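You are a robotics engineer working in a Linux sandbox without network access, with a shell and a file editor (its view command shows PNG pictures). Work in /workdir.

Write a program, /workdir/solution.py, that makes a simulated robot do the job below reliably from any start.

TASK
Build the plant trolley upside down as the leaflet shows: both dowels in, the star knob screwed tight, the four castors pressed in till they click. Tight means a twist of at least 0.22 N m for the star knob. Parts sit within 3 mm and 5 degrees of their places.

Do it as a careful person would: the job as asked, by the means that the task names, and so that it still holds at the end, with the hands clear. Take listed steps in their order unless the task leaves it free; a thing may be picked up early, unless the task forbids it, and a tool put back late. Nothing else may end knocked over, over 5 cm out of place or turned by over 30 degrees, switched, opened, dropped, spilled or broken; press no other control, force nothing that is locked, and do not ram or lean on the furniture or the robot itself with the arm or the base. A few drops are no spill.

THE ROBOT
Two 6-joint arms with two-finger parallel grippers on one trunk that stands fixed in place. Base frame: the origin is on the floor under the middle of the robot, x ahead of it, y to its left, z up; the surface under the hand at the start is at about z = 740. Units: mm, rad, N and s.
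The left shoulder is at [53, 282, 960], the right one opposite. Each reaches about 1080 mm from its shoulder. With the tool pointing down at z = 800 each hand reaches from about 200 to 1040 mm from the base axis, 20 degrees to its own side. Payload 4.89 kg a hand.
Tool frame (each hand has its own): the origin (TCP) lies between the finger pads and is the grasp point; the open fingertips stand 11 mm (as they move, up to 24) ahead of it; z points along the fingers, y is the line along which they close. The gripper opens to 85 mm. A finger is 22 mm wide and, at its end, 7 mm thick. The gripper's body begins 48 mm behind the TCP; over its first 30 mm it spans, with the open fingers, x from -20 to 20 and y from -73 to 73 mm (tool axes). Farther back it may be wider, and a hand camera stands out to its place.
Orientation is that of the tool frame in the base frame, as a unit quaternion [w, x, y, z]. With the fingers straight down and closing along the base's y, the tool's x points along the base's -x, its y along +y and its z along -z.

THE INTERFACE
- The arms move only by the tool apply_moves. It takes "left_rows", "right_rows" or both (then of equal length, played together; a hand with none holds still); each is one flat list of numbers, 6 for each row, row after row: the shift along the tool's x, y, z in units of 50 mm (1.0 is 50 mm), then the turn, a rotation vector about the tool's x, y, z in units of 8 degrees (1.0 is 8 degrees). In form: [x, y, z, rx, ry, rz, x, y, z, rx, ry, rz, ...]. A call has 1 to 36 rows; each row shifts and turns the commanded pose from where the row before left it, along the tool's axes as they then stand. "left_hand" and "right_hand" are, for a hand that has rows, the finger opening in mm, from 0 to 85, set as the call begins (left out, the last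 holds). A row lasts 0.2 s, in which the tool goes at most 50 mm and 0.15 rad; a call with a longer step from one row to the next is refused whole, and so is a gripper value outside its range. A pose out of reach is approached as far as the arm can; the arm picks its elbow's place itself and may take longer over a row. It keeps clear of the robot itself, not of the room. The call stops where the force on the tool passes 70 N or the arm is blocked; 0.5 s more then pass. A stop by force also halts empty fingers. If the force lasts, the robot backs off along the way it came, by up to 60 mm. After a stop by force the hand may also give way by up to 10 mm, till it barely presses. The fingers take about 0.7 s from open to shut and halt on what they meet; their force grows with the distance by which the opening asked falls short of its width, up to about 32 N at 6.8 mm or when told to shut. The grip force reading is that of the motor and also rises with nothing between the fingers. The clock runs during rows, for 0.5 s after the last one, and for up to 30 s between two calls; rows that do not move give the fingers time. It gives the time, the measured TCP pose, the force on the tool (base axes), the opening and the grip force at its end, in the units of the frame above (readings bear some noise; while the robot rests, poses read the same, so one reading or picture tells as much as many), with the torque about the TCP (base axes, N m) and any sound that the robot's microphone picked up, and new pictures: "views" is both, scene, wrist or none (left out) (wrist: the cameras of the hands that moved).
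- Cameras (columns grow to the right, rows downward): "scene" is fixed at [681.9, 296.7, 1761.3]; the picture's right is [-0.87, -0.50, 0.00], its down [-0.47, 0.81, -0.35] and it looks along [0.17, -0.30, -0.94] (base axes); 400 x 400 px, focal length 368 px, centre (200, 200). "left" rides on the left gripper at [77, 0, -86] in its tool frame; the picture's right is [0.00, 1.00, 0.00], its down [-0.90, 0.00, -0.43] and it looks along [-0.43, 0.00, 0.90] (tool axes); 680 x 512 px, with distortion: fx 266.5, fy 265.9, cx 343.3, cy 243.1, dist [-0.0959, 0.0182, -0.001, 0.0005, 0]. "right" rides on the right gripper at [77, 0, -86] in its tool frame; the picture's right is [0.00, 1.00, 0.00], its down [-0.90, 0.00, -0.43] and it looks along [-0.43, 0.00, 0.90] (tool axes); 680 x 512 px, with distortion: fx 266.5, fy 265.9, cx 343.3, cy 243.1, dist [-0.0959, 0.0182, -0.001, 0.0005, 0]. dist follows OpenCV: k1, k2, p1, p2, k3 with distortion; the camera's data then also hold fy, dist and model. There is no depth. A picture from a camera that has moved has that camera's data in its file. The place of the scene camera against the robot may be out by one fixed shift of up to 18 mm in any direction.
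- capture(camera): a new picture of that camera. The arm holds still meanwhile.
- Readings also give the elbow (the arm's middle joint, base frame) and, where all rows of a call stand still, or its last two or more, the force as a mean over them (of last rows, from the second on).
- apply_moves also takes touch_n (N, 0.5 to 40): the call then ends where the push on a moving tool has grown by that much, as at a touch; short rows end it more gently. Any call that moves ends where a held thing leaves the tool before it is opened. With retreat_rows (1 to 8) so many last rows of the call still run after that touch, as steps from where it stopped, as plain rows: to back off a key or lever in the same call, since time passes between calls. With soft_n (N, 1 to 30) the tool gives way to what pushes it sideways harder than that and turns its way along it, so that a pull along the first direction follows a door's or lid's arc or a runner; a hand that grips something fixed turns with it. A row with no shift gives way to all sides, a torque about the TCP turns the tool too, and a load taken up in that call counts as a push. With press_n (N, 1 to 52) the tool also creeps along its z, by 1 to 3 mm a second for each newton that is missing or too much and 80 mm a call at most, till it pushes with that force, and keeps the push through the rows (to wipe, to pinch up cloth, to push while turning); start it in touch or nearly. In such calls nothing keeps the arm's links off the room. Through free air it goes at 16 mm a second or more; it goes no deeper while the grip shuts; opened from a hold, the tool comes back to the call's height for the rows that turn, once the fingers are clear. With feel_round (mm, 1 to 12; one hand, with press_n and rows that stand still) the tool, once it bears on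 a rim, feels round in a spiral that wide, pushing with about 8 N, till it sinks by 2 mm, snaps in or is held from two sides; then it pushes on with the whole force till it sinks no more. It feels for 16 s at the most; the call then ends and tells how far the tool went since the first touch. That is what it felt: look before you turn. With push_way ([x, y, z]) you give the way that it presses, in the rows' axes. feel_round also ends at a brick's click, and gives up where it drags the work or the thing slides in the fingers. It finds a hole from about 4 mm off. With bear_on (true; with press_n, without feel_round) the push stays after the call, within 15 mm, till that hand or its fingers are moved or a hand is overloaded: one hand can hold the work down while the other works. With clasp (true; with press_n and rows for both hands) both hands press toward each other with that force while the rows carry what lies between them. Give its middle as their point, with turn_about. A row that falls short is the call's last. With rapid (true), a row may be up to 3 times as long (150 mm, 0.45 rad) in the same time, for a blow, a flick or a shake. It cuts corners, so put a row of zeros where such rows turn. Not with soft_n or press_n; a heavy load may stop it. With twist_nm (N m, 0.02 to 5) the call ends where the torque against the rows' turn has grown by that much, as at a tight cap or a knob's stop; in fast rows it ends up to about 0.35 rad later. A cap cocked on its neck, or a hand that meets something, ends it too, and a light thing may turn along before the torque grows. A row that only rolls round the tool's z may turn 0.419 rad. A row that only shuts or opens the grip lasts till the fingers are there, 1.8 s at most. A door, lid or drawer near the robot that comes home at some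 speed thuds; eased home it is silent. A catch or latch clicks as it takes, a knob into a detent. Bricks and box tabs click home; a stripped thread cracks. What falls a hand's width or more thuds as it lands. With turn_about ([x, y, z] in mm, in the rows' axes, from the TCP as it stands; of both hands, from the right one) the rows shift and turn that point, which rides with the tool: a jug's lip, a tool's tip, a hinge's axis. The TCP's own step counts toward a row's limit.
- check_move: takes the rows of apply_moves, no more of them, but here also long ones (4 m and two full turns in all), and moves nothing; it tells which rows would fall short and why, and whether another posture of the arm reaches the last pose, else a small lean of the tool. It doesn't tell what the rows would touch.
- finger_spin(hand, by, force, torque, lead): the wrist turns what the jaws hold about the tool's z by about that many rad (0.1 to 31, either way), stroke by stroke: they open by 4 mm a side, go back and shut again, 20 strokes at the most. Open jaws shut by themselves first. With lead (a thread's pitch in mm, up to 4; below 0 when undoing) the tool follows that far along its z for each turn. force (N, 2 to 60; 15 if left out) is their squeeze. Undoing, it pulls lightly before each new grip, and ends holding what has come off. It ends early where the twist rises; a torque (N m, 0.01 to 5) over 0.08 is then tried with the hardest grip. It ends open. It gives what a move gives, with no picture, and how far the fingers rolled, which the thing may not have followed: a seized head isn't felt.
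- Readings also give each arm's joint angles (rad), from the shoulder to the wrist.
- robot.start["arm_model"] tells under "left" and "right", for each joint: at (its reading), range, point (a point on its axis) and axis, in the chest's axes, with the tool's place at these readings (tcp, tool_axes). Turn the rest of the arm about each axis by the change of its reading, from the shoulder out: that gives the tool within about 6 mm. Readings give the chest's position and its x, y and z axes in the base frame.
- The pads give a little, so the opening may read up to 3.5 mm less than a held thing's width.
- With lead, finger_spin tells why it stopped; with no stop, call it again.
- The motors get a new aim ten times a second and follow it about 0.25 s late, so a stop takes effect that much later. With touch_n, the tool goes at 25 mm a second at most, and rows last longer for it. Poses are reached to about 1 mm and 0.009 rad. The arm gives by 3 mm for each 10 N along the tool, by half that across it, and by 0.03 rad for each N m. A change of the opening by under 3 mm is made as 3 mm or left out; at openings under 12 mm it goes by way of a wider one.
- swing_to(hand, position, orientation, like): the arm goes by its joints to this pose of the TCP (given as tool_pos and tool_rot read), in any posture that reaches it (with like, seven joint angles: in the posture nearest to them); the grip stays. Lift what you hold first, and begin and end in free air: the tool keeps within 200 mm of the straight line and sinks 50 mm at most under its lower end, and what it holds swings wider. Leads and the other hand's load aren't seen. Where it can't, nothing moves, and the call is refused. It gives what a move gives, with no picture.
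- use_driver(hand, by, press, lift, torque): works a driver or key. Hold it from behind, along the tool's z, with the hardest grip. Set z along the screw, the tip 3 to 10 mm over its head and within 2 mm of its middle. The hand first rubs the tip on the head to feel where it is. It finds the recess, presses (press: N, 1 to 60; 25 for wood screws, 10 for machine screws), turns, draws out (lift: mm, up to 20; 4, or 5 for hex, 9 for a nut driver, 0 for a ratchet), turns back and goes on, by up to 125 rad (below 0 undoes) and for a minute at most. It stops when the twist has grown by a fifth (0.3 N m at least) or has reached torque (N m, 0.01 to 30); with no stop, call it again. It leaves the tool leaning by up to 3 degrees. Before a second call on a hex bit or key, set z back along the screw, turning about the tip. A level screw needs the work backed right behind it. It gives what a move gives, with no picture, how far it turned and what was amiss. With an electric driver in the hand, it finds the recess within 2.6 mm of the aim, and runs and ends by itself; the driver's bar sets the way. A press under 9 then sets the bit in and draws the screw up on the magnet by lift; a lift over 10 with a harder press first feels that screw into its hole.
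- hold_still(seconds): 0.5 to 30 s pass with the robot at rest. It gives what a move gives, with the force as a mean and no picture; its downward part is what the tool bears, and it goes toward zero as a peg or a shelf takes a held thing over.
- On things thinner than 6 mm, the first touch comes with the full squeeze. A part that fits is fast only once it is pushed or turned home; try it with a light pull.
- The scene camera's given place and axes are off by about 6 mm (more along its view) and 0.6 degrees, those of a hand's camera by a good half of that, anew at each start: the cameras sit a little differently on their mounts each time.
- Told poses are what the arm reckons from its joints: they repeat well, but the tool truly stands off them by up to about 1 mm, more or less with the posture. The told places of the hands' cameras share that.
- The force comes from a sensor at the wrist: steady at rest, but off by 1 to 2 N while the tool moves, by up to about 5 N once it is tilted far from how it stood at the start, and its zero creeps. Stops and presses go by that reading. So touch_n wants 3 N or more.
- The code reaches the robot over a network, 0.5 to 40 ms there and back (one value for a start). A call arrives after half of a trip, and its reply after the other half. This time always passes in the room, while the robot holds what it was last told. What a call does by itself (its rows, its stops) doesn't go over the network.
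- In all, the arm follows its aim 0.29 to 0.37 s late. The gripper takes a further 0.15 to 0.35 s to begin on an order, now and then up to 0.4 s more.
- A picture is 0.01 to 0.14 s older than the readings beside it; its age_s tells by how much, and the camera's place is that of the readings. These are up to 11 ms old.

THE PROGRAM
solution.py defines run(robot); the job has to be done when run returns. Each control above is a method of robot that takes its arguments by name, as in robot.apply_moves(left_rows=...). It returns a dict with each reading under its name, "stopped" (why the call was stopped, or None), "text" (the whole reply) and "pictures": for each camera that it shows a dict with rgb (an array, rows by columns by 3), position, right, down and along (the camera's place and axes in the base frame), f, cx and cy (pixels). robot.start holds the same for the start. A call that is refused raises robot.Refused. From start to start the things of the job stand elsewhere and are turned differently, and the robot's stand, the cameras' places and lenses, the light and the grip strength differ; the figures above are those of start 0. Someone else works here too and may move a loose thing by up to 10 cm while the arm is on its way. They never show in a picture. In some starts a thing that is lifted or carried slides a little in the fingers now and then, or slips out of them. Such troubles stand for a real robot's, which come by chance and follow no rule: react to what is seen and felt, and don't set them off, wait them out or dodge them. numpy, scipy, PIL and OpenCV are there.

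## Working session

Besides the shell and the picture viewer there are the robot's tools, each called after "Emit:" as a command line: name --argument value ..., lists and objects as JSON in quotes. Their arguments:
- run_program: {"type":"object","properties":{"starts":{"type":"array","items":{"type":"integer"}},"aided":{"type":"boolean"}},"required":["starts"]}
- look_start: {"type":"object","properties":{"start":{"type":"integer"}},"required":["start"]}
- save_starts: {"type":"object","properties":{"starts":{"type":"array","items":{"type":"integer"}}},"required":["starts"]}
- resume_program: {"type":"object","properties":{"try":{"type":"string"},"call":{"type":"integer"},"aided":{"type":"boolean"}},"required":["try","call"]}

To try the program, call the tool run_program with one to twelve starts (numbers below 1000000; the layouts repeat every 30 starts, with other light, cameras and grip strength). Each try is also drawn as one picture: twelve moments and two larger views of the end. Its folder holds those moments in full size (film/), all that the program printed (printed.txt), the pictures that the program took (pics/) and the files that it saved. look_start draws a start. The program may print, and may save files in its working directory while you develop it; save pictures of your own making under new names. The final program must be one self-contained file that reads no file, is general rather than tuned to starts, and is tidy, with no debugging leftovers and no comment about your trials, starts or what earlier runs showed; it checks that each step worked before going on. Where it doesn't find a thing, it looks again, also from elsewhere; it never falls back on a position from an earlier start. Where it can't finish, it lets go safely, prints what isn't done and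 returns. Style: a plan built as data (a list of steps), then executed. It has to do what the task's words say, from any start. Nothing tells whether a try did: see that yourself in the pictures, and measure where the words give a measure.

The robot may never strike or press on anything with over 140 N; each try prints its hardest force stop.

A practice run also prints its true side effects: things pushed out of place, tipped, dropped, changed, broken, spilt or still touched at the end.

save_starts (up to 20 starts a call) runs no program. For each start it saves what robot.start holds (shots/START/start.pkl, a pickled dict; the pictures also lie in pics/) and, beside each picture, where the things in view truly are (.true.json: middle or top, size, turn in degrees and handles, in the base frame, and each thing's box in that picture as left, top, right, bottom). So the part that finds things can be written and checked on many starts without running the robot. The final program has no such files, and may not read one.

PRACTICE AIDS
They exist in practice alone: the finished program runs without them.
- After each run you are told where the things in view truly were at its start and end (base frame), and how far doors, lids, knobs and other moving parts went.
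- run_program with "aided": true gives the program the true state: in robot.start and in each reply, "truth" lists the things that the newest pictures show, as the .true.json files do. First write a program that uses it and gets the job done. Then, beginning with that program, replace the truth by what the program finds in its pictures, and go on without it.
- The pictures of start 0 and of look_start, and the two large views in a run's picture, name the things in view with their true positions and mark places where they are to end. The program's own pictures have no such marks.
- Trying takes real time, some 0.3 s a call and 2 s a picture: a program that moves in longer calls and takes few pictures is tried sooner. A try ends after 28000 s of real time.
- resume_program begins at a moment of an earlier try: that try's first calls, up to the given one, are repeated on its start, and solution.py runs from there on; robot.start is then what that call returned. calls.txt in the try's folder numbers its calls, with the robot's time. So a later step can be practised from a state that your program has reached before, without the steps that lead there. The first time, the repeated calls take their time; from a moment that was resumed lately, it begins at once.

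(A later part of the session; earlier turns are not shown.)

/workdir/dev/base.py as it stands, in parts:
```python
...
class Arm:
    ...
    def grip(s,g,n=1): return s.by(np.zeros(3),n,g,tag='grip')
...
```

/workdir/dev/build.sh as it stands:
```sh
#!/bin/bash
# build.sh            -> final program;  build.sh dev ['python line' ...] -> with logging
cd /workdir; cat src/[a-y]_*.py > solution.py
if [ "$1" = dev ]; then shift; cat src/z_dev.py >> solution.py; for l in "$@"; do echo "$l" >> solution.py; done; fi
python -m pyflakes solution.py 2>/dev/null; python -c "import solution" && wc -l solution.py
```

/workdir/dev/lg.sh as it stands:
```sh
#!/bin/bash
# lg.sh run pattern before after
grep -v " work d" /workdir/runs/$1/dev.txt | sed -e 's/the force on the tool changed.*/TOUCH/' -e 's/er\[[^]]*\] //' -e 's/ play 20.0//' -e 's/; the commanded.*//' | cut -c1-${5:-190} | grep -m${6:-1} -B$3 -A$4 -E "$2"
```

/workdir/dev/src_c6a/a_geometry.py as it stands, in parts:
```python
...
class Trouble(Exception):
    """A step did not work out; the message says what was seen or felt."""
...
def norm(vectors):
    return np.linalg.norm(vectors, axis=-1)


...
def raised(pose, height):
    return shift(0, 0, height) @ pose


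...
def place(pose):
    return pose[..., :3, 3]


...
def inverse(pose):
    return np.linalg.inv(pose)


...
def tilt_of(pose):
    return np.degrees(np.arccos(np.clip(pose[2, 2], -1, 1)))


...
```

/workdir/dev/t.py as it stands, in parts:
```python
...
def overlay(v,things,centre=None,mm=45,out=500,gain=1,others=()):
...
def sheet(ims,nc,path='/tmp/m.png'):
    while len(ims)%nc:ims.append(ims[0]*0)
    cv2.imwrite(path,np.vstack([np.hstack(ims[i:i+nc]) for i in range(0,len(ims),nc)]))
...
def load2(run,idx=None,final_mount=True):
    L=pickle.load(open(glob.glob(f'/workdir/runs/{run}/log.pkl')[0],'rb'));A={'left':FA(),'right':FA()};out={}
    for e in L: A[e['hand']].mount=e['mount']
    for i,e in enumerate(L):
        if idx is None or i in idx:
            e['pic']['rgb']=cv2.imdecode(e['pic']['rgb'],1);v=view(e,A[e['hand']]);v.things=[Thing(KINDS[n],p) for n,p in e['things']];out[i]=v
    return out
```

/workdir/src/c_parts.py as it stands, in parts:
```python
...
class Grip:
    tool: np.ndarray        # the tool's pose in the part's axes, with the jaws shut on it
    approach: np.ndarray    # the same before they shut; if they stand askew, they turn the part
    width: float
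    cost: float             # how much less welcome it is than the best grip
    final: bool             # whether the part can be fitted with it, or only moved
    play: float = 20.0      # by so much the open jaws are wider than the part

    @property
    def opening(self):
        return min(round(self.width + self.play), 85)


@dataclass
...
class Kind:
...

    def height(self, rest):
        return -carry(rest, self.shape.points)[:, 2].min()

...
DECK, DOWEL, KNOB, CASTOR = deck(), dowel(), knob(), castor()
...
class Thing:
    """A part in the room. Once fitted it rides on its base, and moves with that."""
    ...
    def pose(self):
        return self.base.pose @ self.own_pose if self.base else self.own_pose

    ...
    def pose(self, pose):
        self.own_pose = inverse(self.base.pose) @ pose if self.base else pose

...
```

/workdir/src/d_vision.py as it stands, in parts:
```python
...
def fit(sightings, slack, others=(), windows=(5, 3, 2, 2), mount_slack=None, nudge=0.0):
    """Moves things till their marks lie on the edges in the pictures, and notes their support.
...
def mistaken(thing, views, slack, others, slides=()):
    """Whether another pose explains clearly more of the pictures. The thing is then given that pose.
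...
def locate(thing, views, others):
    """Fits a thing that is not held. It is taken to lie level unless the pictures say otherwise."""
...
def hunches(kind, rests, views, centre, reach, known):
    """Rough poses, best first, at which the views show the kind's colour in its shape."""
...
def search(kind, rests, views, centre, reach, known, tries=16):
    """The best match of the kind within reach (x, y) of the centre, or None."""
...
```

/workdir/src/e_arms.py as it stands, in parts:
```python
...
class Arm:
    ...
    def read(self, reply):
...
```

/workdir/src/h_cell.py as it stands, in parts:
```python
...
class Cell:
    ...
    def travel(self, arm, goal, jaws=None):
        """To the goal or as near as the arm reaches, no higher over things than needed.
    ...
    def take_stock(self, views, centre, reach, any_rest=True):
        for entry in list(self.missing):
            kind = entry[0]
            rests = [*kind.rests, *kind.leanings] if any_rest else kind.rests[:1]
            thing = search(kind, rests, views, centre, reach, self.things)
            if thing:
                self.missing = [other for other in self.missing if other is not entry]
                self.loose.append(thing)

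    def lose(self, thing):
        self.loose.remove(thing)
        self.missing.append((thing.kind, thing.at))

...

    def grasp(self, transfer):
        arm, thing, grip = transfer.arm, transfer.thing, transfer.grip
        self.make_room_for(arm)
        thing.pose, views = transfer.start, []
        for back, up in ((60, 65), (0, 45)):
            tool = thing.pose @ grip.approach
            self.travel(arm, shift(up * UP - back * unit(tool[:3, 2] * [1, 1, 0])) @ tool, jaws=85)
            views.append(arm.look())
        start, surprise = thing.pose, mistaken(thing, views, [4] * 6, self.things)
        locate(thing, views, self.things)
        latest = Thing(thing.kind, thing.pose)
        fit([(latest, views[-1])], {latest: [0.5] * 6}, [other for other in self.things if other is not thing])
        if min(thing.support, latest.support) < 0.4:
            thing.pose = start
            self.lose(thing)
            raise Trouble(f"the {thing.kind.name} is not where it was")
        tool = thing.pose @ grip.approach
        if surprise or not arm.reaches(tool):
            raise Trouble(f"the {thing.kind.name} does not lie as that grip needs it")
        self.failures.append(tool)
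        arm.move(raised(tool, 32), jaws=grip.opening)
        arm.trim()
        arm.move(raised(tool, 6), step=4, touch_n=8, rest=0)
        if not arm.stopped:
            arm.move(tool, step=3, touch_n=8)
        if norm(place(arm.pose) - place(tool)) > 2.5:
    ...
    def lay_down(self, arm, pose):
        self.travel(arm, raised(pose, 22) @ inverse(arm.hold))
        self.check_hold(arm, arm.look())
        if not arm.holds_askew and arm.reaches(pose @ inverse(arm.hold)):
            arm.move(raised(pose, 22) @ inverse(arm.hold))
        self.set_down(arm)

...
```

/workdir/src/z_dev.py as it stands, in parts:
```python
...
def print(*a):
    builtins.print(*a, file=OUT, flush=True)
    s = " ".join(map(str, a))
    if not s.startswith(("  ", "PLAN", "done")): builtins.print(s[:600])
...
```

View /tmp/m.png

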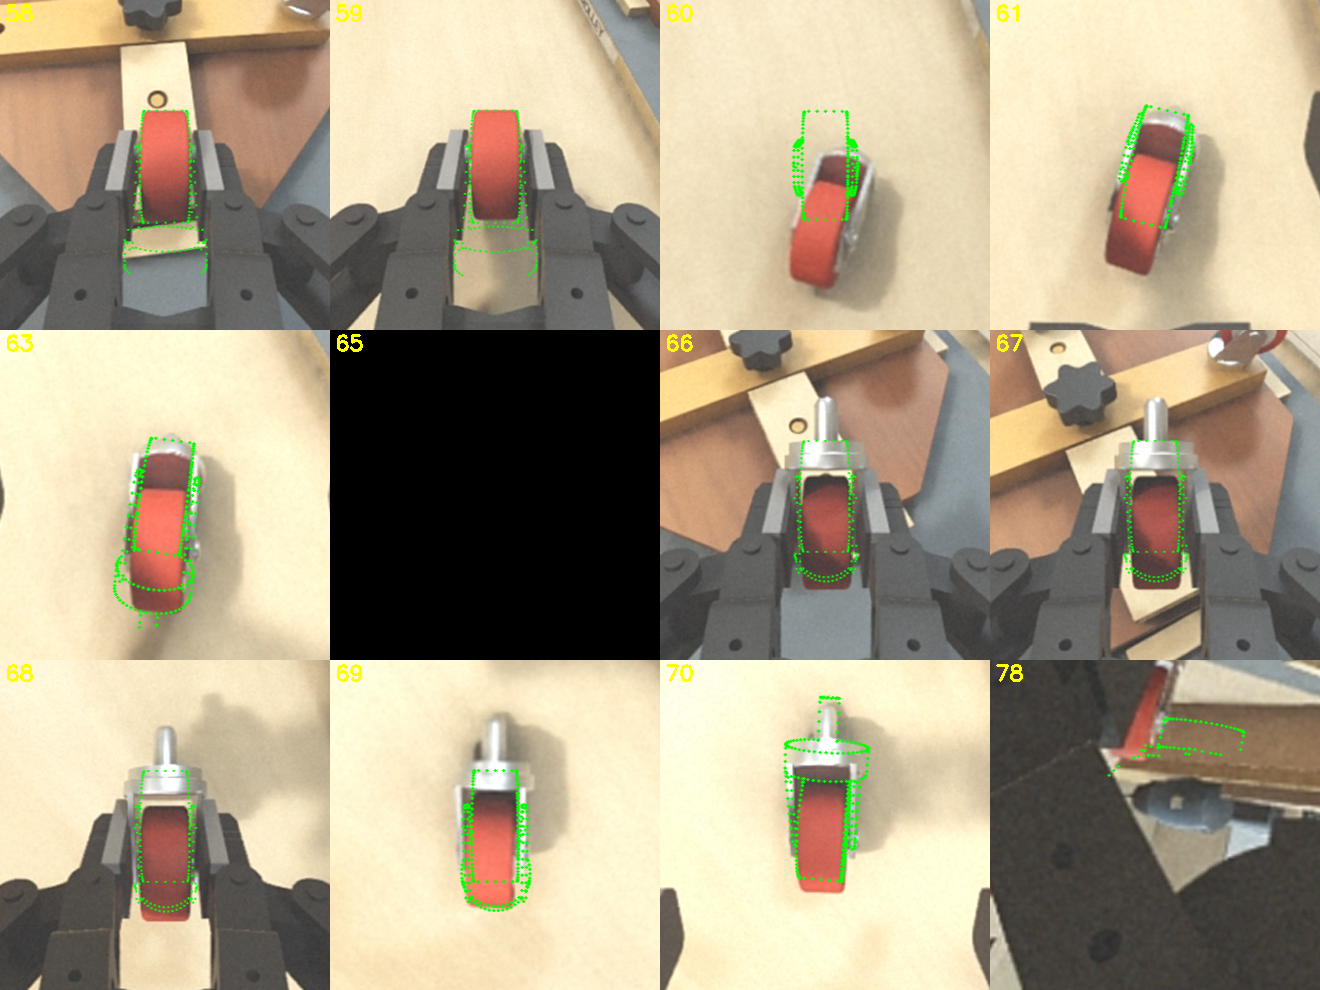

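```bash
cd /workdir; cat > dev/e18.py <<'E'
exec(open('/workdir/dev/t.py').read())
V=load2('032_start9015',[59,60,61,62,63,64,65,66,68,69,70,71,77,78,79])
ims=[]
for i in (60,62,64,69,77):
    vs=[V[i],V[i+1]]; v=vs[1]
    t=min([t for t in v.things if t.kind is CASTOR],key=lambda t:norm(t.at-place(v.hand.pose))); others=[o for o in v.things if o is not t]
    t0=time.time(); mistaken(t,vs,[4]*6,v.things); locate(t,vs,v.things)
    o=search(CASTOR,[*CASTOR.rests,*CASTOR.leanings],vs,t.at,(80,80),others)
    print(i,t.at,round(t.support,2),round(tilt_of(t.pose)),'->',o and (o.at,round(o.support,2),round(tilt_of(o.pose))),round(time.time()-t0,1))
    for w in vs: ims.append(overlay(w,[o or t],centre=(o or t).at,mm=55,out=260))
sheet(ims,4)
E
rm -f /tmp/m.png; python dev/e18.py
```

```text
60 [ 721.27 -102.54  770.23] 0.46 0 -> (array([ 713.39, -116.8 ,  759.33]), np.float64(0.68), 58) 10.9
62 [ 722.57 -100.52  757.86] 0.5 58 -> (array([ 713.26, -116.7 ,  758.8 ]), np.float64(0.74), 58) 10.7
64 [ 720.34 -103.97  757.17] 0.47 58 -> (array([ 713.52, -116.75,  760.45]), np.float64(0.68), 58) 10.7
69 [719.32   0.04 759.51] 0.57 80 -> (array([715.97,  -3.4 , 760.19]), np.float64(0.66), 58) 10.7
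77 [716.13  -4.56 758.58] 0.57 58 -> (array([714.99,  -4.81, 758.96]), np.float64(0.67), 58) 6.8
```

View /tmp/m.png

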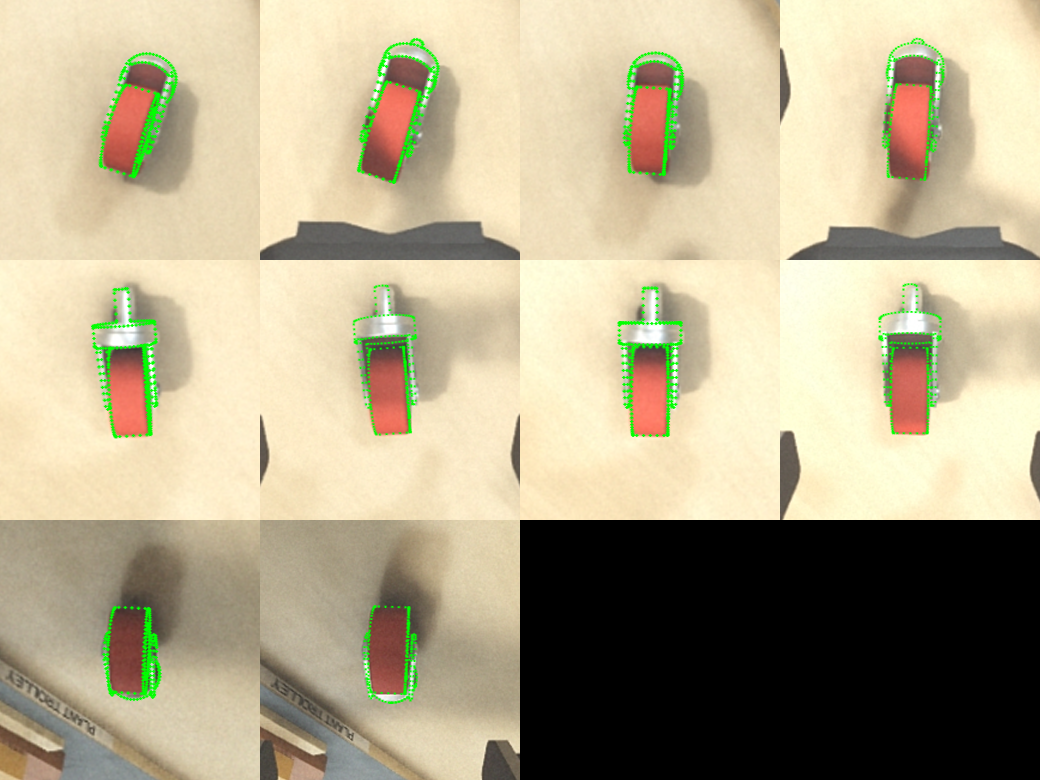

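```bash
cd /workdir; python - <<'E'
from dev.sub import *
sub("c_parts.py",'''    def height(self, rest):''','''    @property
    def ways_to_lie(self):
        return [*self.rests, *self.leanings]

    def height(self, rest):''')
sub("h_cell.py","""            rests = [*kind.rests, *kind.leanings] if any_rest else kind.rests[:1]
            thing = search(kind, rests, views, centre, reach, self.things)""",
"""            thing = search(kind, kind.ways_to_lie if any_rest else kind.rests[:1], views, centre, reach, self.things)""")
sub("h_cell.py","""        start, surprise = thing.pose, mistaken(thing, views, [4] * 6, self.things)
        locate(thing, views, self.things)
        latest = Thing(thing.kind, thing.pose)
        fit([(latest, views[-1])], {latest: [0.5] * 6}, [other for other in self.things if other is not thing])
        if min(thing.support, latest.support) < 0.4:
            thing.pose = start
            self.lose(thing)
            raise Trouble(f"the {thing.kind.name} is not where it was")
        tool = thing.pose @ grip.approach
""","""        surprise = self.sight(thing, views)
        tool = thing.pose @ grip.approach
""")
sub("h_cell.py","""    def grasp(self, transfer):
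""",'''    def sight(self, thing, views):
        """Fits a loose thing to new views, searching nearby if it fits poorly. Tells whether it lies unexpectedly."""
        start, others = thing.pose, [other for other in self.things if other is not thing]
        surprise = mistaken(thing, views, [4] * 6, self.things)
        locate(thing, views, self.things)
        if thing.support < 0.6:
            match = search(thing.kind, thing.kind.ways_to_lie, views, thing.at, (80, 80), others)
            if match and match.support > max(thing.support + 0.06, 0.55):
                thing.pose, thing.support, surprise = match.pose, match.support, True
        latest = Thing(thing.kind, thing.pose)
        fit([(latest, views[-1])], {latest: [0.5] * 6}, others)
        if min(thing.support, latest.support) < 0.4:
            thing.pose = start
            self.lose(thing)
            raise Trouble(f"the {thing.kind.name} is not where it was")
        return surprise

    def grasp(self, transfer):
''')
sub("h_cell.py","""        self.travel(arm, raised(pose, 22) @ inverse(arm.hold))
        self.check_hold""","""        self.travel(arm, raised(pose, 45 if arm.holds_askew else 22) @ inverse(arm.hold))
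        self.check_hold""")
E
awk 'length>120{print FILENAME":"FNR": "length}' src/[a-y]_*.py; dev/build.sh dev 'DROPS.update({"dowel":2,"lower batten":1,"upper batten":1,"star knob":1,"castor":3})' 'CHANCE=0.6'
```

```text
1610 solution.py
```

Emit:
run_program --starts '[9015,4000,62,13,14,15]' --aided true

```text
start 9015: the program ran to its end; ended at 1094 s after 503 calls; force stops 0; side effects: none; picture: runs/033_start9015/film.png
truly, at the start (base frame, mm): lower batten middle [935.0, 302.0, 774.0], turned 0.0 degrees; upper batten middle [935.0, 388.0, 774.0], turned 0.0 degrees; locating dowel middle [840.0, 230.0, 768.0], turned -90.0 degrees; locating dowel middle [900.0, 230.0, 768.0], turned -90.0 degrees; star knob middle [850.0, -130.0, 766.0], turned 0.0 degrees; stem castor middle [845.0, -224.0, 790.0], turned -90.0 degrees; stem castor middle [845.0, -309.0, 790.0], turned -90.0 degrees; stem castor middle [925.0, -224.0, 790.0], turned -90.0 degrees; stem castor middle [925.0, -309.0, 790.0], turned -90.0 degrees
truly, at the end (base frame, mm): lower batten middle [965.0, 40.0, 779.0], turned -91.0 degrees; upper batten middle [965.0, 40.0, 779.0], turned -1.0 degrees; locating dowel middle [967.0, 100.0, 773.0], turned -106.0 degrees; locating dowel middle [963.0, -20.0, 773.0], turned -107.0 degrees; star knob middle [965.0, 40.0, 799.0], turned -22.0 degrees; stem castor middle [1072.0, 33.0, 806.0], turned -30.0 degrees; stem castor middle [866.0, 33.0, 806.0], turned -81.0 degrees; stem castor middle [961.0, 134.0, 806.0], turned -137.0 degrees; stem castor middle [962.0, -69.0, 806.0], turned -101.0 degrees; seat cover middle [962.0, -519.0, 798.0], its own corners [[832.0, -636.0, 799.0], [1080.0, -641.0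, 799.0], [1087.0, -409.0, 799.0], [839.0, -404.0, 799.0]], 100% lying open; stool seat board middle [960.0, -520.0, 789.0], turned 0.0 degrees
truly, parts that move: island right top drawer slides from 0 (shut) to 351 (open) mm: 0 at the start, 0 to 0 on the way, 0 at the end
lay the lower batten over stud and dowels: PRACTICE DROP of the lower batten near [933.4 291.5 792. ]
lay the upper batten across it: PRACTICE DROP of the upper batten near [928.4 270.8 805.6]
screw the star knob tight: PRACTICE DROP of the star knob near [ 850.2 -129.   790. ]
screw the star knob tight: the thread did not take
press in the castors: PRACTICE DROP of the castor near [ 925.1 -225.5  825.2]
press in the castors: PRACTICE DROP of the castor near [ 925.5 -310.8  824.9]
calls 503 views 94 cpu 175

start 4000: the program ran to its end; ended at 1174 s after 478 calls; force stops 0; side effects: none; picture: runs/033_start4000/film.png
truly, at the start (base frame, mm): lower batten middle [935.0, 302.0, 774.0], turned 0.0 degrees; upper batten middle [935.0, 388.0, 774.0], turned 0.0 degrees; locating dowel middle [840.0, 230.0, 768.0], turned -90.0 degrees; locating dowel middle [900.0, 230.0, 768.0], turned -90.0 degrees; star knob middle [850.0, -130.0, 766.0], turned 0.0 degrees; stem castor middle [845.0, -224.0, 790.0], turned -90.0 degrees; stem castor middle [845.0, -309.0, 790.0], turned -90.0 degrees; stem castor middle [925.0, -224.0, 790.0], turned -90.0 degrees; stem castor middle [925.0, -309.0, 790.0], turned -90.0 degrees
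truly, at the end (base frame, mm): lower batten middle [965.0, 40.0, 779.0], turned -91.0 degrees; upper batten middle [965.0, 40.0, 779.0], turned -2.0 degrees; star knob middle [965.0, 40.0, 799.0], turned 54.0 degrees; stem castor middle [1072.0, 33.0, 806.0], turned -31.0 degrees; stem castor middle [961.0, -69.0, 806.0], turned -99.0 degrees; stem castor middle [960.0, 134.0, 806.0], turned -136.0 degrees; stem castor middle [899.0, -331.0, 782.0], turned -11.0 degrees; seat cover middle [962.0, -519.0, 798.0], its own corners [[832.0, -636.0, 799.0], [1080.0, -641.0, 799.0], [1087.0, -409.0, 799.0], [839.0, -404.0, 799.0]], 100% lying open; stool seat board middle [960.0, -520.0, 789.0], turned 0.0 degrees
truly, parts that move: island right top drawer slides from 0 (shut) to 351 (open) mm: 0 at the start, 0 to 0 on the way, 0 at the end; first panel cam turns from 0 (shut) to 170 (open) degrees: -0 at the start, -0 to -0 on the way, -0 at the end
put in the dowels: PRACTICE DROP of the dowel near [918.  105.  799.4]
screw the star knob tight: PRACTICE DROP of the star knob near [912.5  27.8 831. ]
press in the castors: PRACTICE DROP of the castor near [ 924.4 -311.   824. ]
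press in the castors: the castor slipped out of the fingers
stopped: no castor was found that could be fitted; not done: press in the castors
calls 478 views 103 cpu 307

start 62: the program ran to its end; ended at 1299 s after 545 calls; force stops 0; side effects: none; picture: runs/033_start62/film.png
truly, at the start (base frame, mm): lower batten middle [935.0, 302.0, 774.0], turned 0.0 degrees; upper batten middle [935.0, 388.0, 774.0], turned 0.0 degrees; locating dowel middle [840.0, 230.0, 768.0], turned -90.0 degrees; locating dowel middle [900.0, 230.0, 768.0], turned -90.0 degrees; star knob middle [850.0, -130.0, 766.0], turned 0.0 degrees; stem castor middle [845.0, -224.0, 790.0], turned -90.0 degrees; stem castor middle [845.0, -309.0, 790.0], turned -90.0 degrees; stem castor middle [925.0, -224.0, 790.0], turned -90.0 degrees; stem castor middle [925.0, -309.0, 790.0], turned -90.0 degrees; trolley deck middle [965.0, 40.0, 776.0], turned -90.0 degrees
truly, at the end (base frame, mm): lower batten middle [965.0, 39.0, 779.0], turned -92.0 degrees; upper batten middle [965.0, 39.0, 779.0], turned -2.0 degrees; locating dowel middle [966.0, 100.0, 773.0], turned -106.0 degrees; star knob middle [965.0, 40.0, 799.0], turned -68.0 degrees; stem castor middle [1072.0, 30.0, 806.0], turned -32.0 degrees; stem castor middle [960.0, -69.0, 806.0], turned -97.0 degrees; stem castor middle [962.0, 134.0, 806.0], turned -137.0 degrees; stem castor middle [870.0, 49.0, 806.0], turned 51.0 degrees; seat cover middle [962.0, -519.0, 798.0], its own corners [[832.0, -636.0, 799.0], [1080.0, -641.0, 799.0], [1087.0, -409.0, 799.0], [839.0, -404.0, 799.0]], 100% lying open; stool seat board middle [960.0, -520.0, 789.0], turned 0.0 degrees
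truly, parts that move: island right top drawer slides from 0 (shut) to 351 (open) mm: 0 at the start, 0 to 0 on the way, 0 at the end
put in the dowels: PRACTICE DROP of the dowel near [840.3 230.2 789.3]
put in the dowels: PRACTICE DROP of the dowel near [900.9 229.9 787.4]
lay the lower batten over stud and dowels: PRACTICE DROP of the lower batten near [965.2  84.8 830.5]
lay the lower batten over stud and dowels: no hand reaches the lower batten
lay the lower batten over stud and dowels: no hand reaches the lower batten
lay the lower batten over stud and dowels: no hand reaches the lower batten
lay the lower batten over stud and dowels: the lower batten slipped out of the fingers
lay the lower batten over stud and dowels: the lower batten is not where it was
lay the lower batten over stud and dowels: the lower batten slipped out of the fingers
lay the lower batten over stud and dowels: the lower batten is not where it was
screw the star knob tight: PRACTICE DROP of the star knob near [886.1 -35.2 815.3]
press in the castors: PRACTICE DROP of the castor near [ 952.9 -116.7  858.9]
calls 545 views 112 cpu 262

start 13: the program ran to its end; ended at 1053 s after 464 calls; force stops 0; side effects: none; picture: runs/033_start13/film.png
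truly, at the start (base frame, mm): lower batten middle [935.0, 302.0, 774.0], turned 0.0 degrees; upper batten middle [935.0, 388.0, 774.0], turned 0.0 degrees; locating dowel middle [840.0, 230.0, 768.0], turned -90.0 degrees; locating dowel middle [900.0, 230.0, 768.0], turned -90.0 degrees; star knob middle [850.0, -130.0, 766.0], turned 0.0 degrees; stem castor middle [845.0, -224.0, 790.0], turned -90.0 degrees; stem castor middle [845.0, -309.0, 790.0], turned -90.0 degrees; stem castor middle [925.0, -224.0, 790.0], turned -90.0 degrees; stem castor middle [925.0, -309.0, 790.0], turned -90.0 degrees
truly, at the end (base frame, mm): lower batten middle [965.0, 41.0, 779.0], turned -91.0 degrees; upper batten middle [965.0, 41.0, 779.0], turned -1.0 degrees; locating dowel middle [966.0, 100.0, 773.0], turned -101.0 degrees; locating dowel middle [963.0, -20.0, 773.0], turned -106.0 degrees; star knob middle [965.0, 40.0, 799.0], turned -3.0 degrees; stem castor middle [970.0, -64.0, 806.0], turned -32.0 degrees; stem castor middle [1073.0, 34.0, 806.0], turned -32.0 degrees; stem castor middle [961.0, 135.0, 806.0], turned -136.0 degrees; stem castor middle [870.0, 50.0, 806.0], turned 53.0 degrees; seat cover middle [962.0, -519.0, 798.0], its own corners [[832.0, -636.0, 799.0], [1080.0, -641.0, 799.0], [1087.0, -409.0, 799.0], [839.0, -404.0, 799.0]], 100% lying open; stool seat board middle [960.0, -520.0, 789.0], turned 0.0 degrees
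truly, parts that move: island right top drawer slides from 0 (shut) to 351 (open) mm: 0 at the start, 0 to 0 on the way, 0 at the end
lay the lower batten over stud and dowels: PRACTICE DROP of the lower batten near [958.8 152.7 817.1]
press in the castors: PRACTICE DROP of the castor near [941.7 -86.3 842.3]
press in the castors: PRACTICE DROP of the castor near [ 844.5 -310.6  824.1]
press in the castors: PRACTICE DROP of the castor near [ 937.8 -212.3  846. ]
calls 464 views 88 cpu 197

start 14: the program ran to its end; ended at 1358 s after 591 calls; force stops 0; side effects: none; picture: runs/033_start14/film.png
truly, at the start (base frame, mm): lower batten middle [935.0, 302.0, 774.0], turned 0.0 degrees; upper batten middle [935.0, 388.0, 774.0], turned 0.0 degrees; locating dowel middle [840.0, 230.0, 768.0], turned -90.0 degrees; locating dowel middle [900.0, 230.0, 768.0], turned -90.0 degrees; star knob middle [850.0, -130.0, 766.0], turned 0.0 degrees; stem castor middle [845.0, -224.0, 790.0], turned -90.0 degrees; stem castor middle [845.0, -309.0, 790.0], turned -90.0 degrees; stem castor middle [925.0, -224.0, 790.0], turned -90.0 degrees; stem castor middle [925.0, -309.0, 790.0], turned -90.0 degrees; trolley deck middle [965.0, 40.0, 776.0], turned -90.0 degrees; trolley kit board middle [965.0, 40.0, 756.0], turned -90.0 degrees
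truly, at the end (base frame, mm): lower batten middle [965.0, 40.0, 779.0], turned -93.0 degrees; upper batten middle [965.0, 40.0, 779.0], turned -3.0 degrees; locating dowel middle [968.0, 100.0, 773.0], turned -77.0 degrees; locating dowel middle [963.0, -20.0, 773.0], turned -83.0 degrees; star knob middle [965.0, 40.0, 799.0], turned -8.0 degrees; stem castor middle [956.0, -67.0, 806.0], turned -117.0 degrees; stem castor middle [1072.0, 30.0, 806.0], turned -33.0 degrees; stem castor middle [874.0, 47.0, 806.0], turned 7.0 degrees; stem castor middle [964.0, 135.0, 806.0], turned -138.0 degrees; seat cover middle [962.0, -519.0, 798.0], its own corners [[832.0, -636.0, 799.0], [1080.0, -641.0, 799.0], [1087.0, -409.0, 799.0], [839.0, -404.0, 799.0]], 100% lying open; stool seat board middle [960.0, -520.0, 789.0], turned 0.0 degrees
truly, parts that move: island right top drawer slides from 0 (shut) to 351 (open) mm: 0 at the start, 0 to 0 on the way, 0 at the end
put in the dowels: PRACTICE DROP of the dowel near [935.9 134.5 808. ]
lay the lower batten over stud and dowels: PRACTICE DROP of the lower batten near [932.2 286.3 794.1]
lay the upper batten across it: PRACTICE DROP of the upper batten near [933.  402.4 793.2]
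lay the upper batten across it: the upper batten slipped out of the fingers
press in the castors: PRACTICE DROP of the castor near [998.9  -4.1 866.8]
press in the castors: the castor does not lie as that grip needs it
press in the castors: the castor did not click
press in the castors: PRACTICE DROP of the castor near [927.6  68.9 870.9]
press in the castors: PRACTICE DROP of the castor near [ 926.4 -138.2  842.2]
press in the castors: the hand met something above the castor
press in the castors: the castor does not lie as that grip needs it
calls 591 views 115 cpu 241

start 15: the program ran to its end; ended at 1126 s after 503 calls; force stops 0; side effects: none; picture: runs/033_start15/film.png
truly, at the start (base frame, mm): lower batten middle [935.0, 302.0, 774.0], turned 0.0 degrees; upper batten middle [935.0, 388.0, 774.0], turned 0.0 degrees; locating dowel middle [840.0, 230.0, 768.0], turned -90.0 degrees; locating dowel middle [900.0, 230.0, 768.0], turned -90.0 degrees; star knob middle [850.0, -130.0, 766.0], turned 0.0 degrees; stem castor middle [845.0, -224.0, 790.0], turned -90.0 degrees; stem castor middle [845.0, -309.0, 790.0], turned -90.0 degrees; stem castor middle [925.0, -224.0, 790.0], turned -90.0 degrees; stem castor middle [925.0, -309.0, 790.0], turned -90.0 degrees
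truly, at the end (base frame, mm): lower batten middle [966.0, 41.0, 779.0], turned -93.0 degrees; upper batten middle [966.0, 41.0, 779.0], turned -3.0 degrees; locating dowel middle [968.0, 101.0, 773.0], turned -107.0 degrees; star knob middle [965.0, 40.0, 799.0], turned 52.0 degrees; stem castor middle [1073.0, 31.0, 806.0], turned -33.0 degrees; stem castor middle [873.0, 41.0, 806.0], turned -39.0 degrees; stem castor middle [964.0, 135.0, 806.0], turned -137.0 degrees; stem castor middle [959.0, -67.0, 806.0], turned -98.0 degrees; seat cover middle [962.0, -519.0, 798.0], its own corners [[832.0, -636.0, 799.0], [1080.0, -641.0, 799.0], [1087.0, -409.0, 799.0], [839.0, -404.0, 799.0]], 100% lying open; stool seat board middle [960.0, -520.0, 789.0], turned 0.0 degrees
truly, parts that move: island right top drawer slides from 0 (shut) to 351 (open) mm: 0 at the start, 0 to 0 on the way, 0 at the end
put in the dowels: PRACTICE DROP of the dowel near [900.3 229.9 789.6]
lay the lower batten over stud and dowels: PRACTICE DROP of the lower batten near [934.3 291.3 793.7]
screw the star knob tight: PRACTICE DROP of the star knob near [925.8  61.9 839.5]
screw the star knob tight: the star knob does not lie as that grip needs it
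screw the star knob tight: the star knob is not where it was
press in the castors: PRACTICE DROP of the castor near [ 867.3 -109.1  848.9]
press in the castors: PRACTICE DROP of the castor near [ 860.3 -162.3  795.5]
calls 503 views 99 cpu 192
```

```bash
cd /workdir; dev/lg.sh 033_start4000 "PRACTICE DROP of the castor" 3 60 170 | grep -v "^  \[" | cut -c1-170; dev/lg.sh 033_start62 "PRACTICE DROP of the lower" 1 32 170; cat dev/e17.py
```

```text
PLAN castor [ 925.  -311.3  803.2] right cost 0.13 w 23 gc 0.0 askew 0 | az 89 lean 50 cam 0.8 spare 59 roll -70 -> [959.6 -71.3 819.6] az 83 lean 50 cam 0.8 spare 37 rol
  v64 located castor at [ 924.9 -311.2  804.3] yaw -90.6 tilt 0.0 sup 0.75 | err [-0.1 -0.9  1.2] true yaw -90.0 tilt 0
press in the castors: PRACTICE DROP of the castor near [ 924.4 -311.   824. ]
PLAN castor [ 924.5 -310.9  803.4] right cost 0.10 w 23 gc 0.0 askew 0 | az 88 lean 50 cam 0.8 spare 60 roll -70 -> [959.6 -71.3 819.6] az 83 lean 50 cam 0.8 spare 37 rol
  v68 located castor at [ 924.5 -311.2  804.5] yaw -92.1 tilt 0.0 sup 0.75 | err [-0.4 -0.9  1.4] true yaw -92.0 tilt 0
press in the castors: the castor slipped out of the fingers
PLAN castor [ 845.  -311.3  803.5] right cost 0.13 w 23 gc 0.0 askew 0 | az 90 lean 50 cam 0.8 spare 134 roll -66 -> [959.6 -71.3 819.6] az 83 lean 50 cam 0.8 spare 37 ro
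  v74 located castor at [ 845.  -311.1  804.4] yaw -91.0 tilt 0.0 sup 0.77 | err [ 0.  -0.8  1.3] true yaw -90.0 tilt 0
  v75 hold d[-0.4 -0.3 -0.1 -0.  -0.  -0.1] castor at [ 953.3 -116.5  860.4] yaw -97.1 tilt 0.2 sup 0.68 | err [-0.4 -0.2  1.3] true yaw -97.0 tilt 0
  v76 hold d[ 0.  -0.1 -0.1 -0.  -0.  -0. ] castor at [959.5 -71.3 842.1] yaw -97.6 tilt 0.1 sup 0.68 | err [-0.1 -0.1  1. ] true yaw -97.0 tilt 0
  v78 located castor at [960.7 -72.  822. ] yaw -98.9 tilt 0.0 sup 0.76 | err [ 0.1 -0.8  2.9] true yaw -99.0 tilt 0 <<<<
  mount left [-0.05, -3.28, 3.59, -0.32, -0.1, -0.05]
  mount right [-2.64, 0.56, 5.79, -0.33, 0.2, 0.41]
  found deck [964.9  40.4 770.5] -91.5 0.0 0.81
  found dowel [966.5 100.4 773.4] -51.6 0.0 0.68
  found dowel [963.4 -19.6 773.5] -51.2 0.0 0.67
  found lower batten [964.7  39.7 779.5] -91.5 0.0 0.94
  found upper batten [965.   39.9 779.5] -1.1 0.0 0.78
  found star knob [964.9  40.4 805.2] -65.7 0.0 0.83
  found castor [1074.4   32.3  819.4] -30.8 0.0 0.79
  found castor [959.6 132.2 819.4] -136.5 0.0 0.75
  found castor [960.3 -71.1 819.5] -98.9 0.0 0.76
  missing ['castor'] views 87 cpu 207
  mount left [-0.05, -3.28, 3.59, -0.32, -0.1, -0.05]
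  mount right [-2.64, 0.56, 5.79, -0.33, 0.2, 0.41]
  found deck [964.9  40.4 770.5] -91.5 0.0 0.81
  found dowel [966.5 100.4 773.4] -51.6 0.0 0.68
  found dowel [963.4 -19.6 773.5] -51.2 0.0 0.67
  found lower batten [964.7  39.7 779.5] -91.5 0.0 0.94
  found upper batten [965.   39.9 779.5] -1.1 0.0 0.78
  found star knob [964.9  40.4 805.2] -65.7 0.0 0.83
  found castor [1074.4   32.3  819.4] -30.8 0.0 0.79
  found castor [959.6 132.2 819.4] -136.5 0.0 0.75
  found castor [960.3 -71.1 819.5] -98.9 0.0 0.76
  missing ['castor'] views 95 cpu 255
  mount left [-0.05, -3.28, 3.59, -0.32, -0.1, -0.05]
  mount right [-2.64, 0.56, 5.79, -0.33, 0.2, 0.41]
  found deck [964.9  40.4 770.5] -91.5 0.0 0.81
  found dowel [966.5 100.4 773.4] -51.6 0.0 0.68
  found dowel [963.4 -19.6 773.5] -51.2 0.0 0.67
  found lower batten [964.7  39.7 779.5] -91.5 0.0 0.94
  found upper batten [965.   39.9 779.5] -1.1 0.0 0.78
  found star knob [964.9  40.4 805.2] -65.7 0.0 0.83
  found castor [1074.4   32.3  819.4] -30.8 0.0 0.79
  found castor [959.6 132.2 819.4] -136.5 0.0 0.75
  found castor [960.3 -71.1 819.5] -98.9 0.0 0.76
  missing ['castor'] views 103 cpu 307
stopped: no castor was found that could be fitted; not done: press in the castors
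calls 478 views 103 cpu 307
  [126 247s] l jaws=0 p[883.7 302.3 793.5] e[-0.5  0.5  1.6] F[0.5 0.  3.4]  gap 40.0 spare 237 roll 163  
lay the lower batten over stud and dowels: PRACTICE DROP of the lower batten near [965.2  84.8 830.5]
lay the lower batten over stud and dowels: no hand reaches the lower batten
lay the lower batten over stud and dowels: no hand reaches the lower batten
lay the lower batten over stud and dowels: no hand reaches the lower batten
PLAN lower batten [971.8 113.7 785.2] left cost 21.32 w 40 play 20 gc 0.8 askew 1 | az -72 lean 15 cam 0.3 spare 50 roll 110 -> [680.  100.  761.8] az -114 lean 73 cam 0.
  v44 located lower batten at [972.5 112.2 789. ] yaw 107.3 tilt 180.0 sup 0.64 | err [-0.5 -0.8 -1. ] true yaw -73.0 tilt 40
  [156 338s] l jaws=0 p[941.5 211.  801.8] e[-0.2 -0.  -0.2] F[-0.5  0.2 -0.1]  gap 42.0 spare 50 roll 110  
  [158 340s] l jaws=None p[840.9 200.6 834.2] e[0. 0. 0.] F[ 0.  -0.7 -1.5]  gap 0.0 spare 80 roll 117 the held thing left the tool
lay the lower batten over stud and dowels: the lower batten slipped out of the fingers
PLAN lower batten [982.2 123.2 783.4] left cost 21.88 w 40 play 20 gc 1.4 askew 14 | az 42 lean 10 cam 0.0 spare 63 roll 140 -> [682.5   0.  761.8] az -109 lean 72 cam 0.
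  v48 located lower batten at [981.8 123.3 778.9] yaw 130.5 tilt 180.0 sup 0.36 | err [ 0.8  0.3 -7.1] true yaw -49.0 tilt 23 <<<<
lay the lower batten over stud and dowels: the lower batten is not where it was
PLAN lower batten [981.4 122.5 785.8] left cost 16.21 w 40 play 20 gc 1.7 askew 15 | az -67 lean 31 cam 0.5 spare 116 roll 130 -> [682.5   0.  749. ] az -60 lean 29 cam 0
  v52 located lower batten at [981.3 122.5 785.9] yaw 130.7 tilt 23.0 sup 0.85 | err [ 0.3 -0.5 -0.1] true yaw -49.0 tilt 23
  [181 403s] l jaws=0 p[912.2 207.8 802. ] e[-0.   0.4  0.5] F[-0.1 -0.3 -0.5]  gap 43.5 spare 115 roll 130  
  [183 407s] l jaws=None p[700.5 123.8 806.1] e[0. 0. 0.] F[ 0.  -0.3 -0.2]  gap 0.0 spare 311 roll 132 the held thing left the tool
lay the lower batten over stud and dowels: the lower batten slipped out of the fingers
PLAN lower batten [872.7  87.1 779.5] left cost 21.20 w 40 play 20 gc 0.8 askew 0 | az 91 lean 0 cam 0.0 spare 85 roll 2 -> [ 682.5 -210.   761.8] az -110 lean 72 cam 0.0
  v56 located lower batten at [872.5  86.7 778.6] yaw 167.5 tilt 180.0 sup 0.83 | err [ 0.5 -0.3 -0.4] true yaw -12.0 tilt 0
  [196 437s] l jaws=0 p[833.6  94.9 792.6] e[ 0.1 -0.4  0.6] F[-0.5 -0.9  1.6]  gap 40.0 spare 86 roll 2  
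  v57 MISTAKEN -> lower batten at [ 681.8 -210.7  783.2] yaw 159.1 tilt 72.1 sup 0.29 | err [-0.2 -0.7 -0.8] true yaw -20.0 tilt 72
  v57 hold d[  0.4   0.8  27.8 179.9   0.3  -1.1] lower batten at [ 682.  -210.4  783.2] yaw 159.3 tilt 72.1 sup 0.75 | err [-0.  -0.4 -0.8] true yaw -20.0 tilt 72
  [200 444s] l touch_n=5 p[ 649.6 -184.4  781.5] e[0. 0. 0.] F[ 0.5 -2.6  0.8]  gap 40.0 spare 147 roll 0 TOUCH
PLAN lower batten [ 682.2 -210.5  776.4] right cost 5.78 w 18 gc 0.5 askew 0 | az 159 lean 10 cam 0.2 spare 199 roll -24 -> [680.  100.  760.2] az 104 lean 48 cam 0.1 spa
  [203 460s] l jaws=None p[ 618.8  460.9 1028.6] e[-1.4  0.8 -1.4] F[-0.1 -0.7 -0.4]  gap 60.5 spare 364 roll 147  
  v59 located lower batten at [ 684.7 -212.   768.3] yaw 165.1 tilt 92.8 sup 0.43 | err [16.7 26.  19.3] true yaw -15.0 tilt 0 <<<<
lay the lower batten over stud and dowels: the lower batten is not where it was
PLAN lower batten [ 668.7 -237.2  748.7] left cost 2.78 w 40 gc 0.1 askew 0 | az -11 lean 45 cam 0.7 spare 174 roll -159 -> [965.4  39.8 778.9] az -90 lean 45 cam 0.7 spa
  [215 503s] l jaws=85 p[ 559.2 -214.6  833.7] e[-0.8 -0.3  2.6] F[-0.1  0.3  0.2]  gap 85.2 spare 222 roll -156  
  v63 located lower batten at [ 668.3 -238.2  749.2] yaw 165.2 tilt 0.0 sup 0.87 | err [ 0.3 -0.2  0.2] true yaw -15.0 tilt 0
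  [225 517s] l jaws=0 p[ 618.4 -225.   767. ] e[-0.5  0.1  0.1] F[ 0.5 -0.2  0.5]  gap 40.0 spare 181 roll -157  
  v64 hold d[-1.6  0.   2.7 -0.  -6.6  0.1] lower batten at [964.9  86.2 821.9] yaw 90.1 tilt 6.5 sup 0.77 | err [-0.1  0.2 -1.1] true yaw -90.0 tilt 8
  v65 hold d[-0.1 -0.4 -0.3  0.1 -0.4 -0.1] lower batten at [964.1  40.3 813.7] yaw 90.5 tilt 0.6 sup 0.82 | err [ 0.1  0.3 -1.3] true yaw -90.0 tilt 1
exec(open('/workdir/dev/t.py').read())
for run,c,idx in (('029_start30',(927,101,770),(76,77)),('029_start28',(801,-222,770),(91,92)),('029_start28',(775,-159,770),(70,71)),('028_start24',(977,-32,770),(92,93))):
    V=load2(run,idx);vs=list(V.values());known=[t for t in vs[0].things if not(t.kind is CASTOR and norm(t.at[:2]-c[:2])<5)]
    t0=time.time()
    t=search(CASTOR,[*CASTOR.rests,*CASTOR.leanings],vs,np.array(c),(220,220),known)
    print(run,idx,t and (carry(t.pose,np.array([[-2.25,0,-13.1]])),t.pose[2,:3],t.support),round(time.time()-t0,1),[ (x['centre'],x['tilt']) for x in vs[-1].e['truth'] if 'castor' in x['name'] and x['tilt']>20])
```

```bash
cd /workdir; cat > dev/e18.py <<'E'
exec(open('/workdir/dev/t.py').read())
V=load2('033_start4000',[69,70,71,72,80,81])
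ims=[overlay(v,[],centre=(899,-331,782),mm=60,out=330) for v in V.values()]
print([(x['centre'],x['tilt'],x['yaw']) for x in V[70].e['truth'] if 'castor' in x['name']])
sheet(ims,3)
vs=[V[69],V[70]];known=vs[0].things
for rests in (CASTOR.ways_to_lie,):
    H=hunches(CASTOR,rests,vs,np.array([925,-290,770]),(220,220),known)
    for s,p in H[:16]:
        t=Thing(CASTOR,p);fit([(t,v) for v in vs],{t:[6]*6},known,(9,6,4,3,2,2));print(round(s,2),place(p),round(tilt_of(p)),'->',t.at,t.pose[2,:3],round(t.support,2))
E
rm -f /tmp/m.png; python dev/e18.py
```

```text
[([1072.0, 32.0, 806.0], 0, -32.0), ([845.0, -308.0, 790.0], 0, -90.0), ([963.0, 134.0, 806.0], 0, -137.0), ([899.0, -331.0, 782.0], 129, -11.0)]
```

View /tmp/m.png

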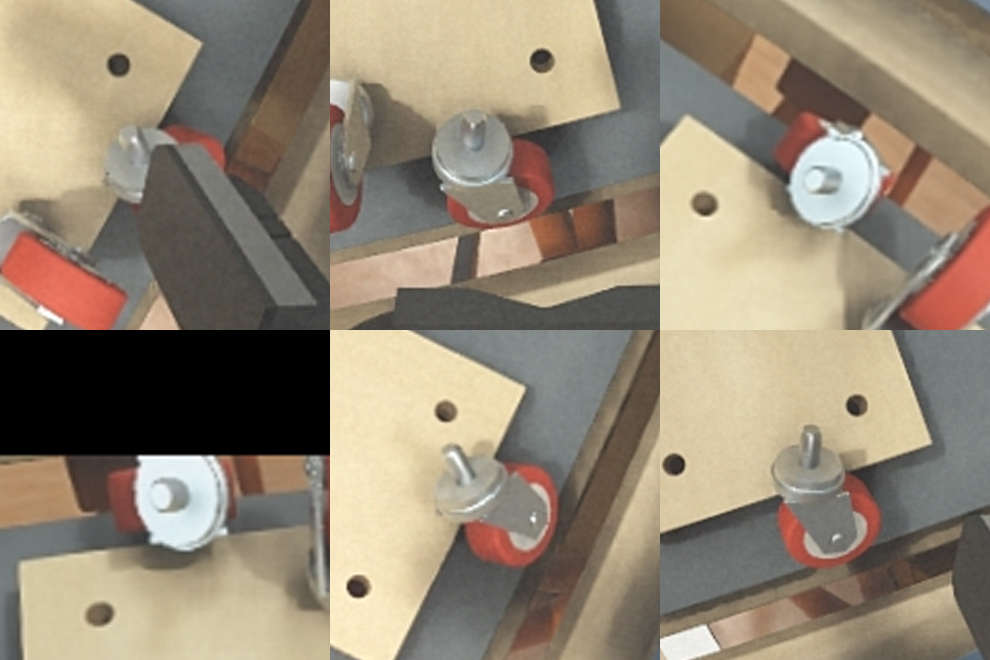

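```bash
cd /workdir; cat > dev/e18.py <<'E'
exec(open('/workdir/dev/t.py').read())
V=load2('033_start4000',range(79,103))
ims=[]
for lo in (79,87,95):
    vs=[V[i] for i in range(lo,lo+8)];known=vs[0].things
    H=hunches(CASTOR,CASTOR.ways_to_lie,vs,np.array([845,40,770]),(300,560),known)
    print(len(H),[(i,round(float(s),2),place(p).round(),round(tilt_of(p))) for i,(s,p) in enumerate(H) if norm(place(p)[:2]-(899,-335))<30][:5],[(round(float(s),2),place(p).round()) for s,p in H[:4]])
for i in (80,81):
    v=V[i];ims.append(overlay(v,[],centre=(899,-331,782),mm=60,out=330)); m=v.match(CASTOR.colour)*v.off_mat; v.rgb=np.uint8(np.dstack([m]*3)*255); ims.append(overlay(v,[],centre=(899,-331,782),mm=60,out=330))
sheet(ims,4)
E
rm -f /tmp/m.png; python dev/e18.py
```

```text
83 [(0, 0.23, array([ 885., -341.,  766.]), 102), (1, 0.23, array([ 885., -341.,  766.]), 102), (2, 0.23, array([ 885., -341.,  766.]), 58), (3, 0.23, array([ 885., -341.,  766.]), 58), (4, 0.22, array([ 901., -343.,  758.]), 81)] [(0.23, array([ 885., -341.,  766.])), (0.23, array([ 885., -341.,  766.])), (0.23, array([ 885., -341.,  766.])), (0.23, array([ 885., -341.,  766.]))]
9 [(0, 0.1, array([ 899., -341.,  772.]), 90), (1, 0.1, array([ 899., -341.,  772.]), 90), (2, 0.1, array([ 899., -341.,  772.]), 90), (3, 0.1, array([ 899., -341.,  772.]), 90), (4, 0.09, array([ 899., -341.,  772.]), 90)] [(0.1, array([ 899., -341.,  772.])), (0.1, array([ 899., -341.,  772.])), (0.1, array([ 899., -341.,  772.])), (0.1, array([ 899., -341.,  772.]))]
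86 [(0, 0.24, array([ 885., -343.,  766.]), 102), (1, 0.24, array([ 885., -343.,  766.]), 102), (2, 0.24, array([ 887., -347.,  766.]), 58), (3, 0.24, array([ 887., -347.,  766.]), 58), (4, 0.23, array([ 899., -343.,  772.]), 90)] [(0.24, array([ 885., -343.,  766.])), (0.24, array([ 885., -343.,  766.])), (0.24, array([ 887., -347.,  766.])), (0.24, array([ 887., -347.,  766.]))]
```

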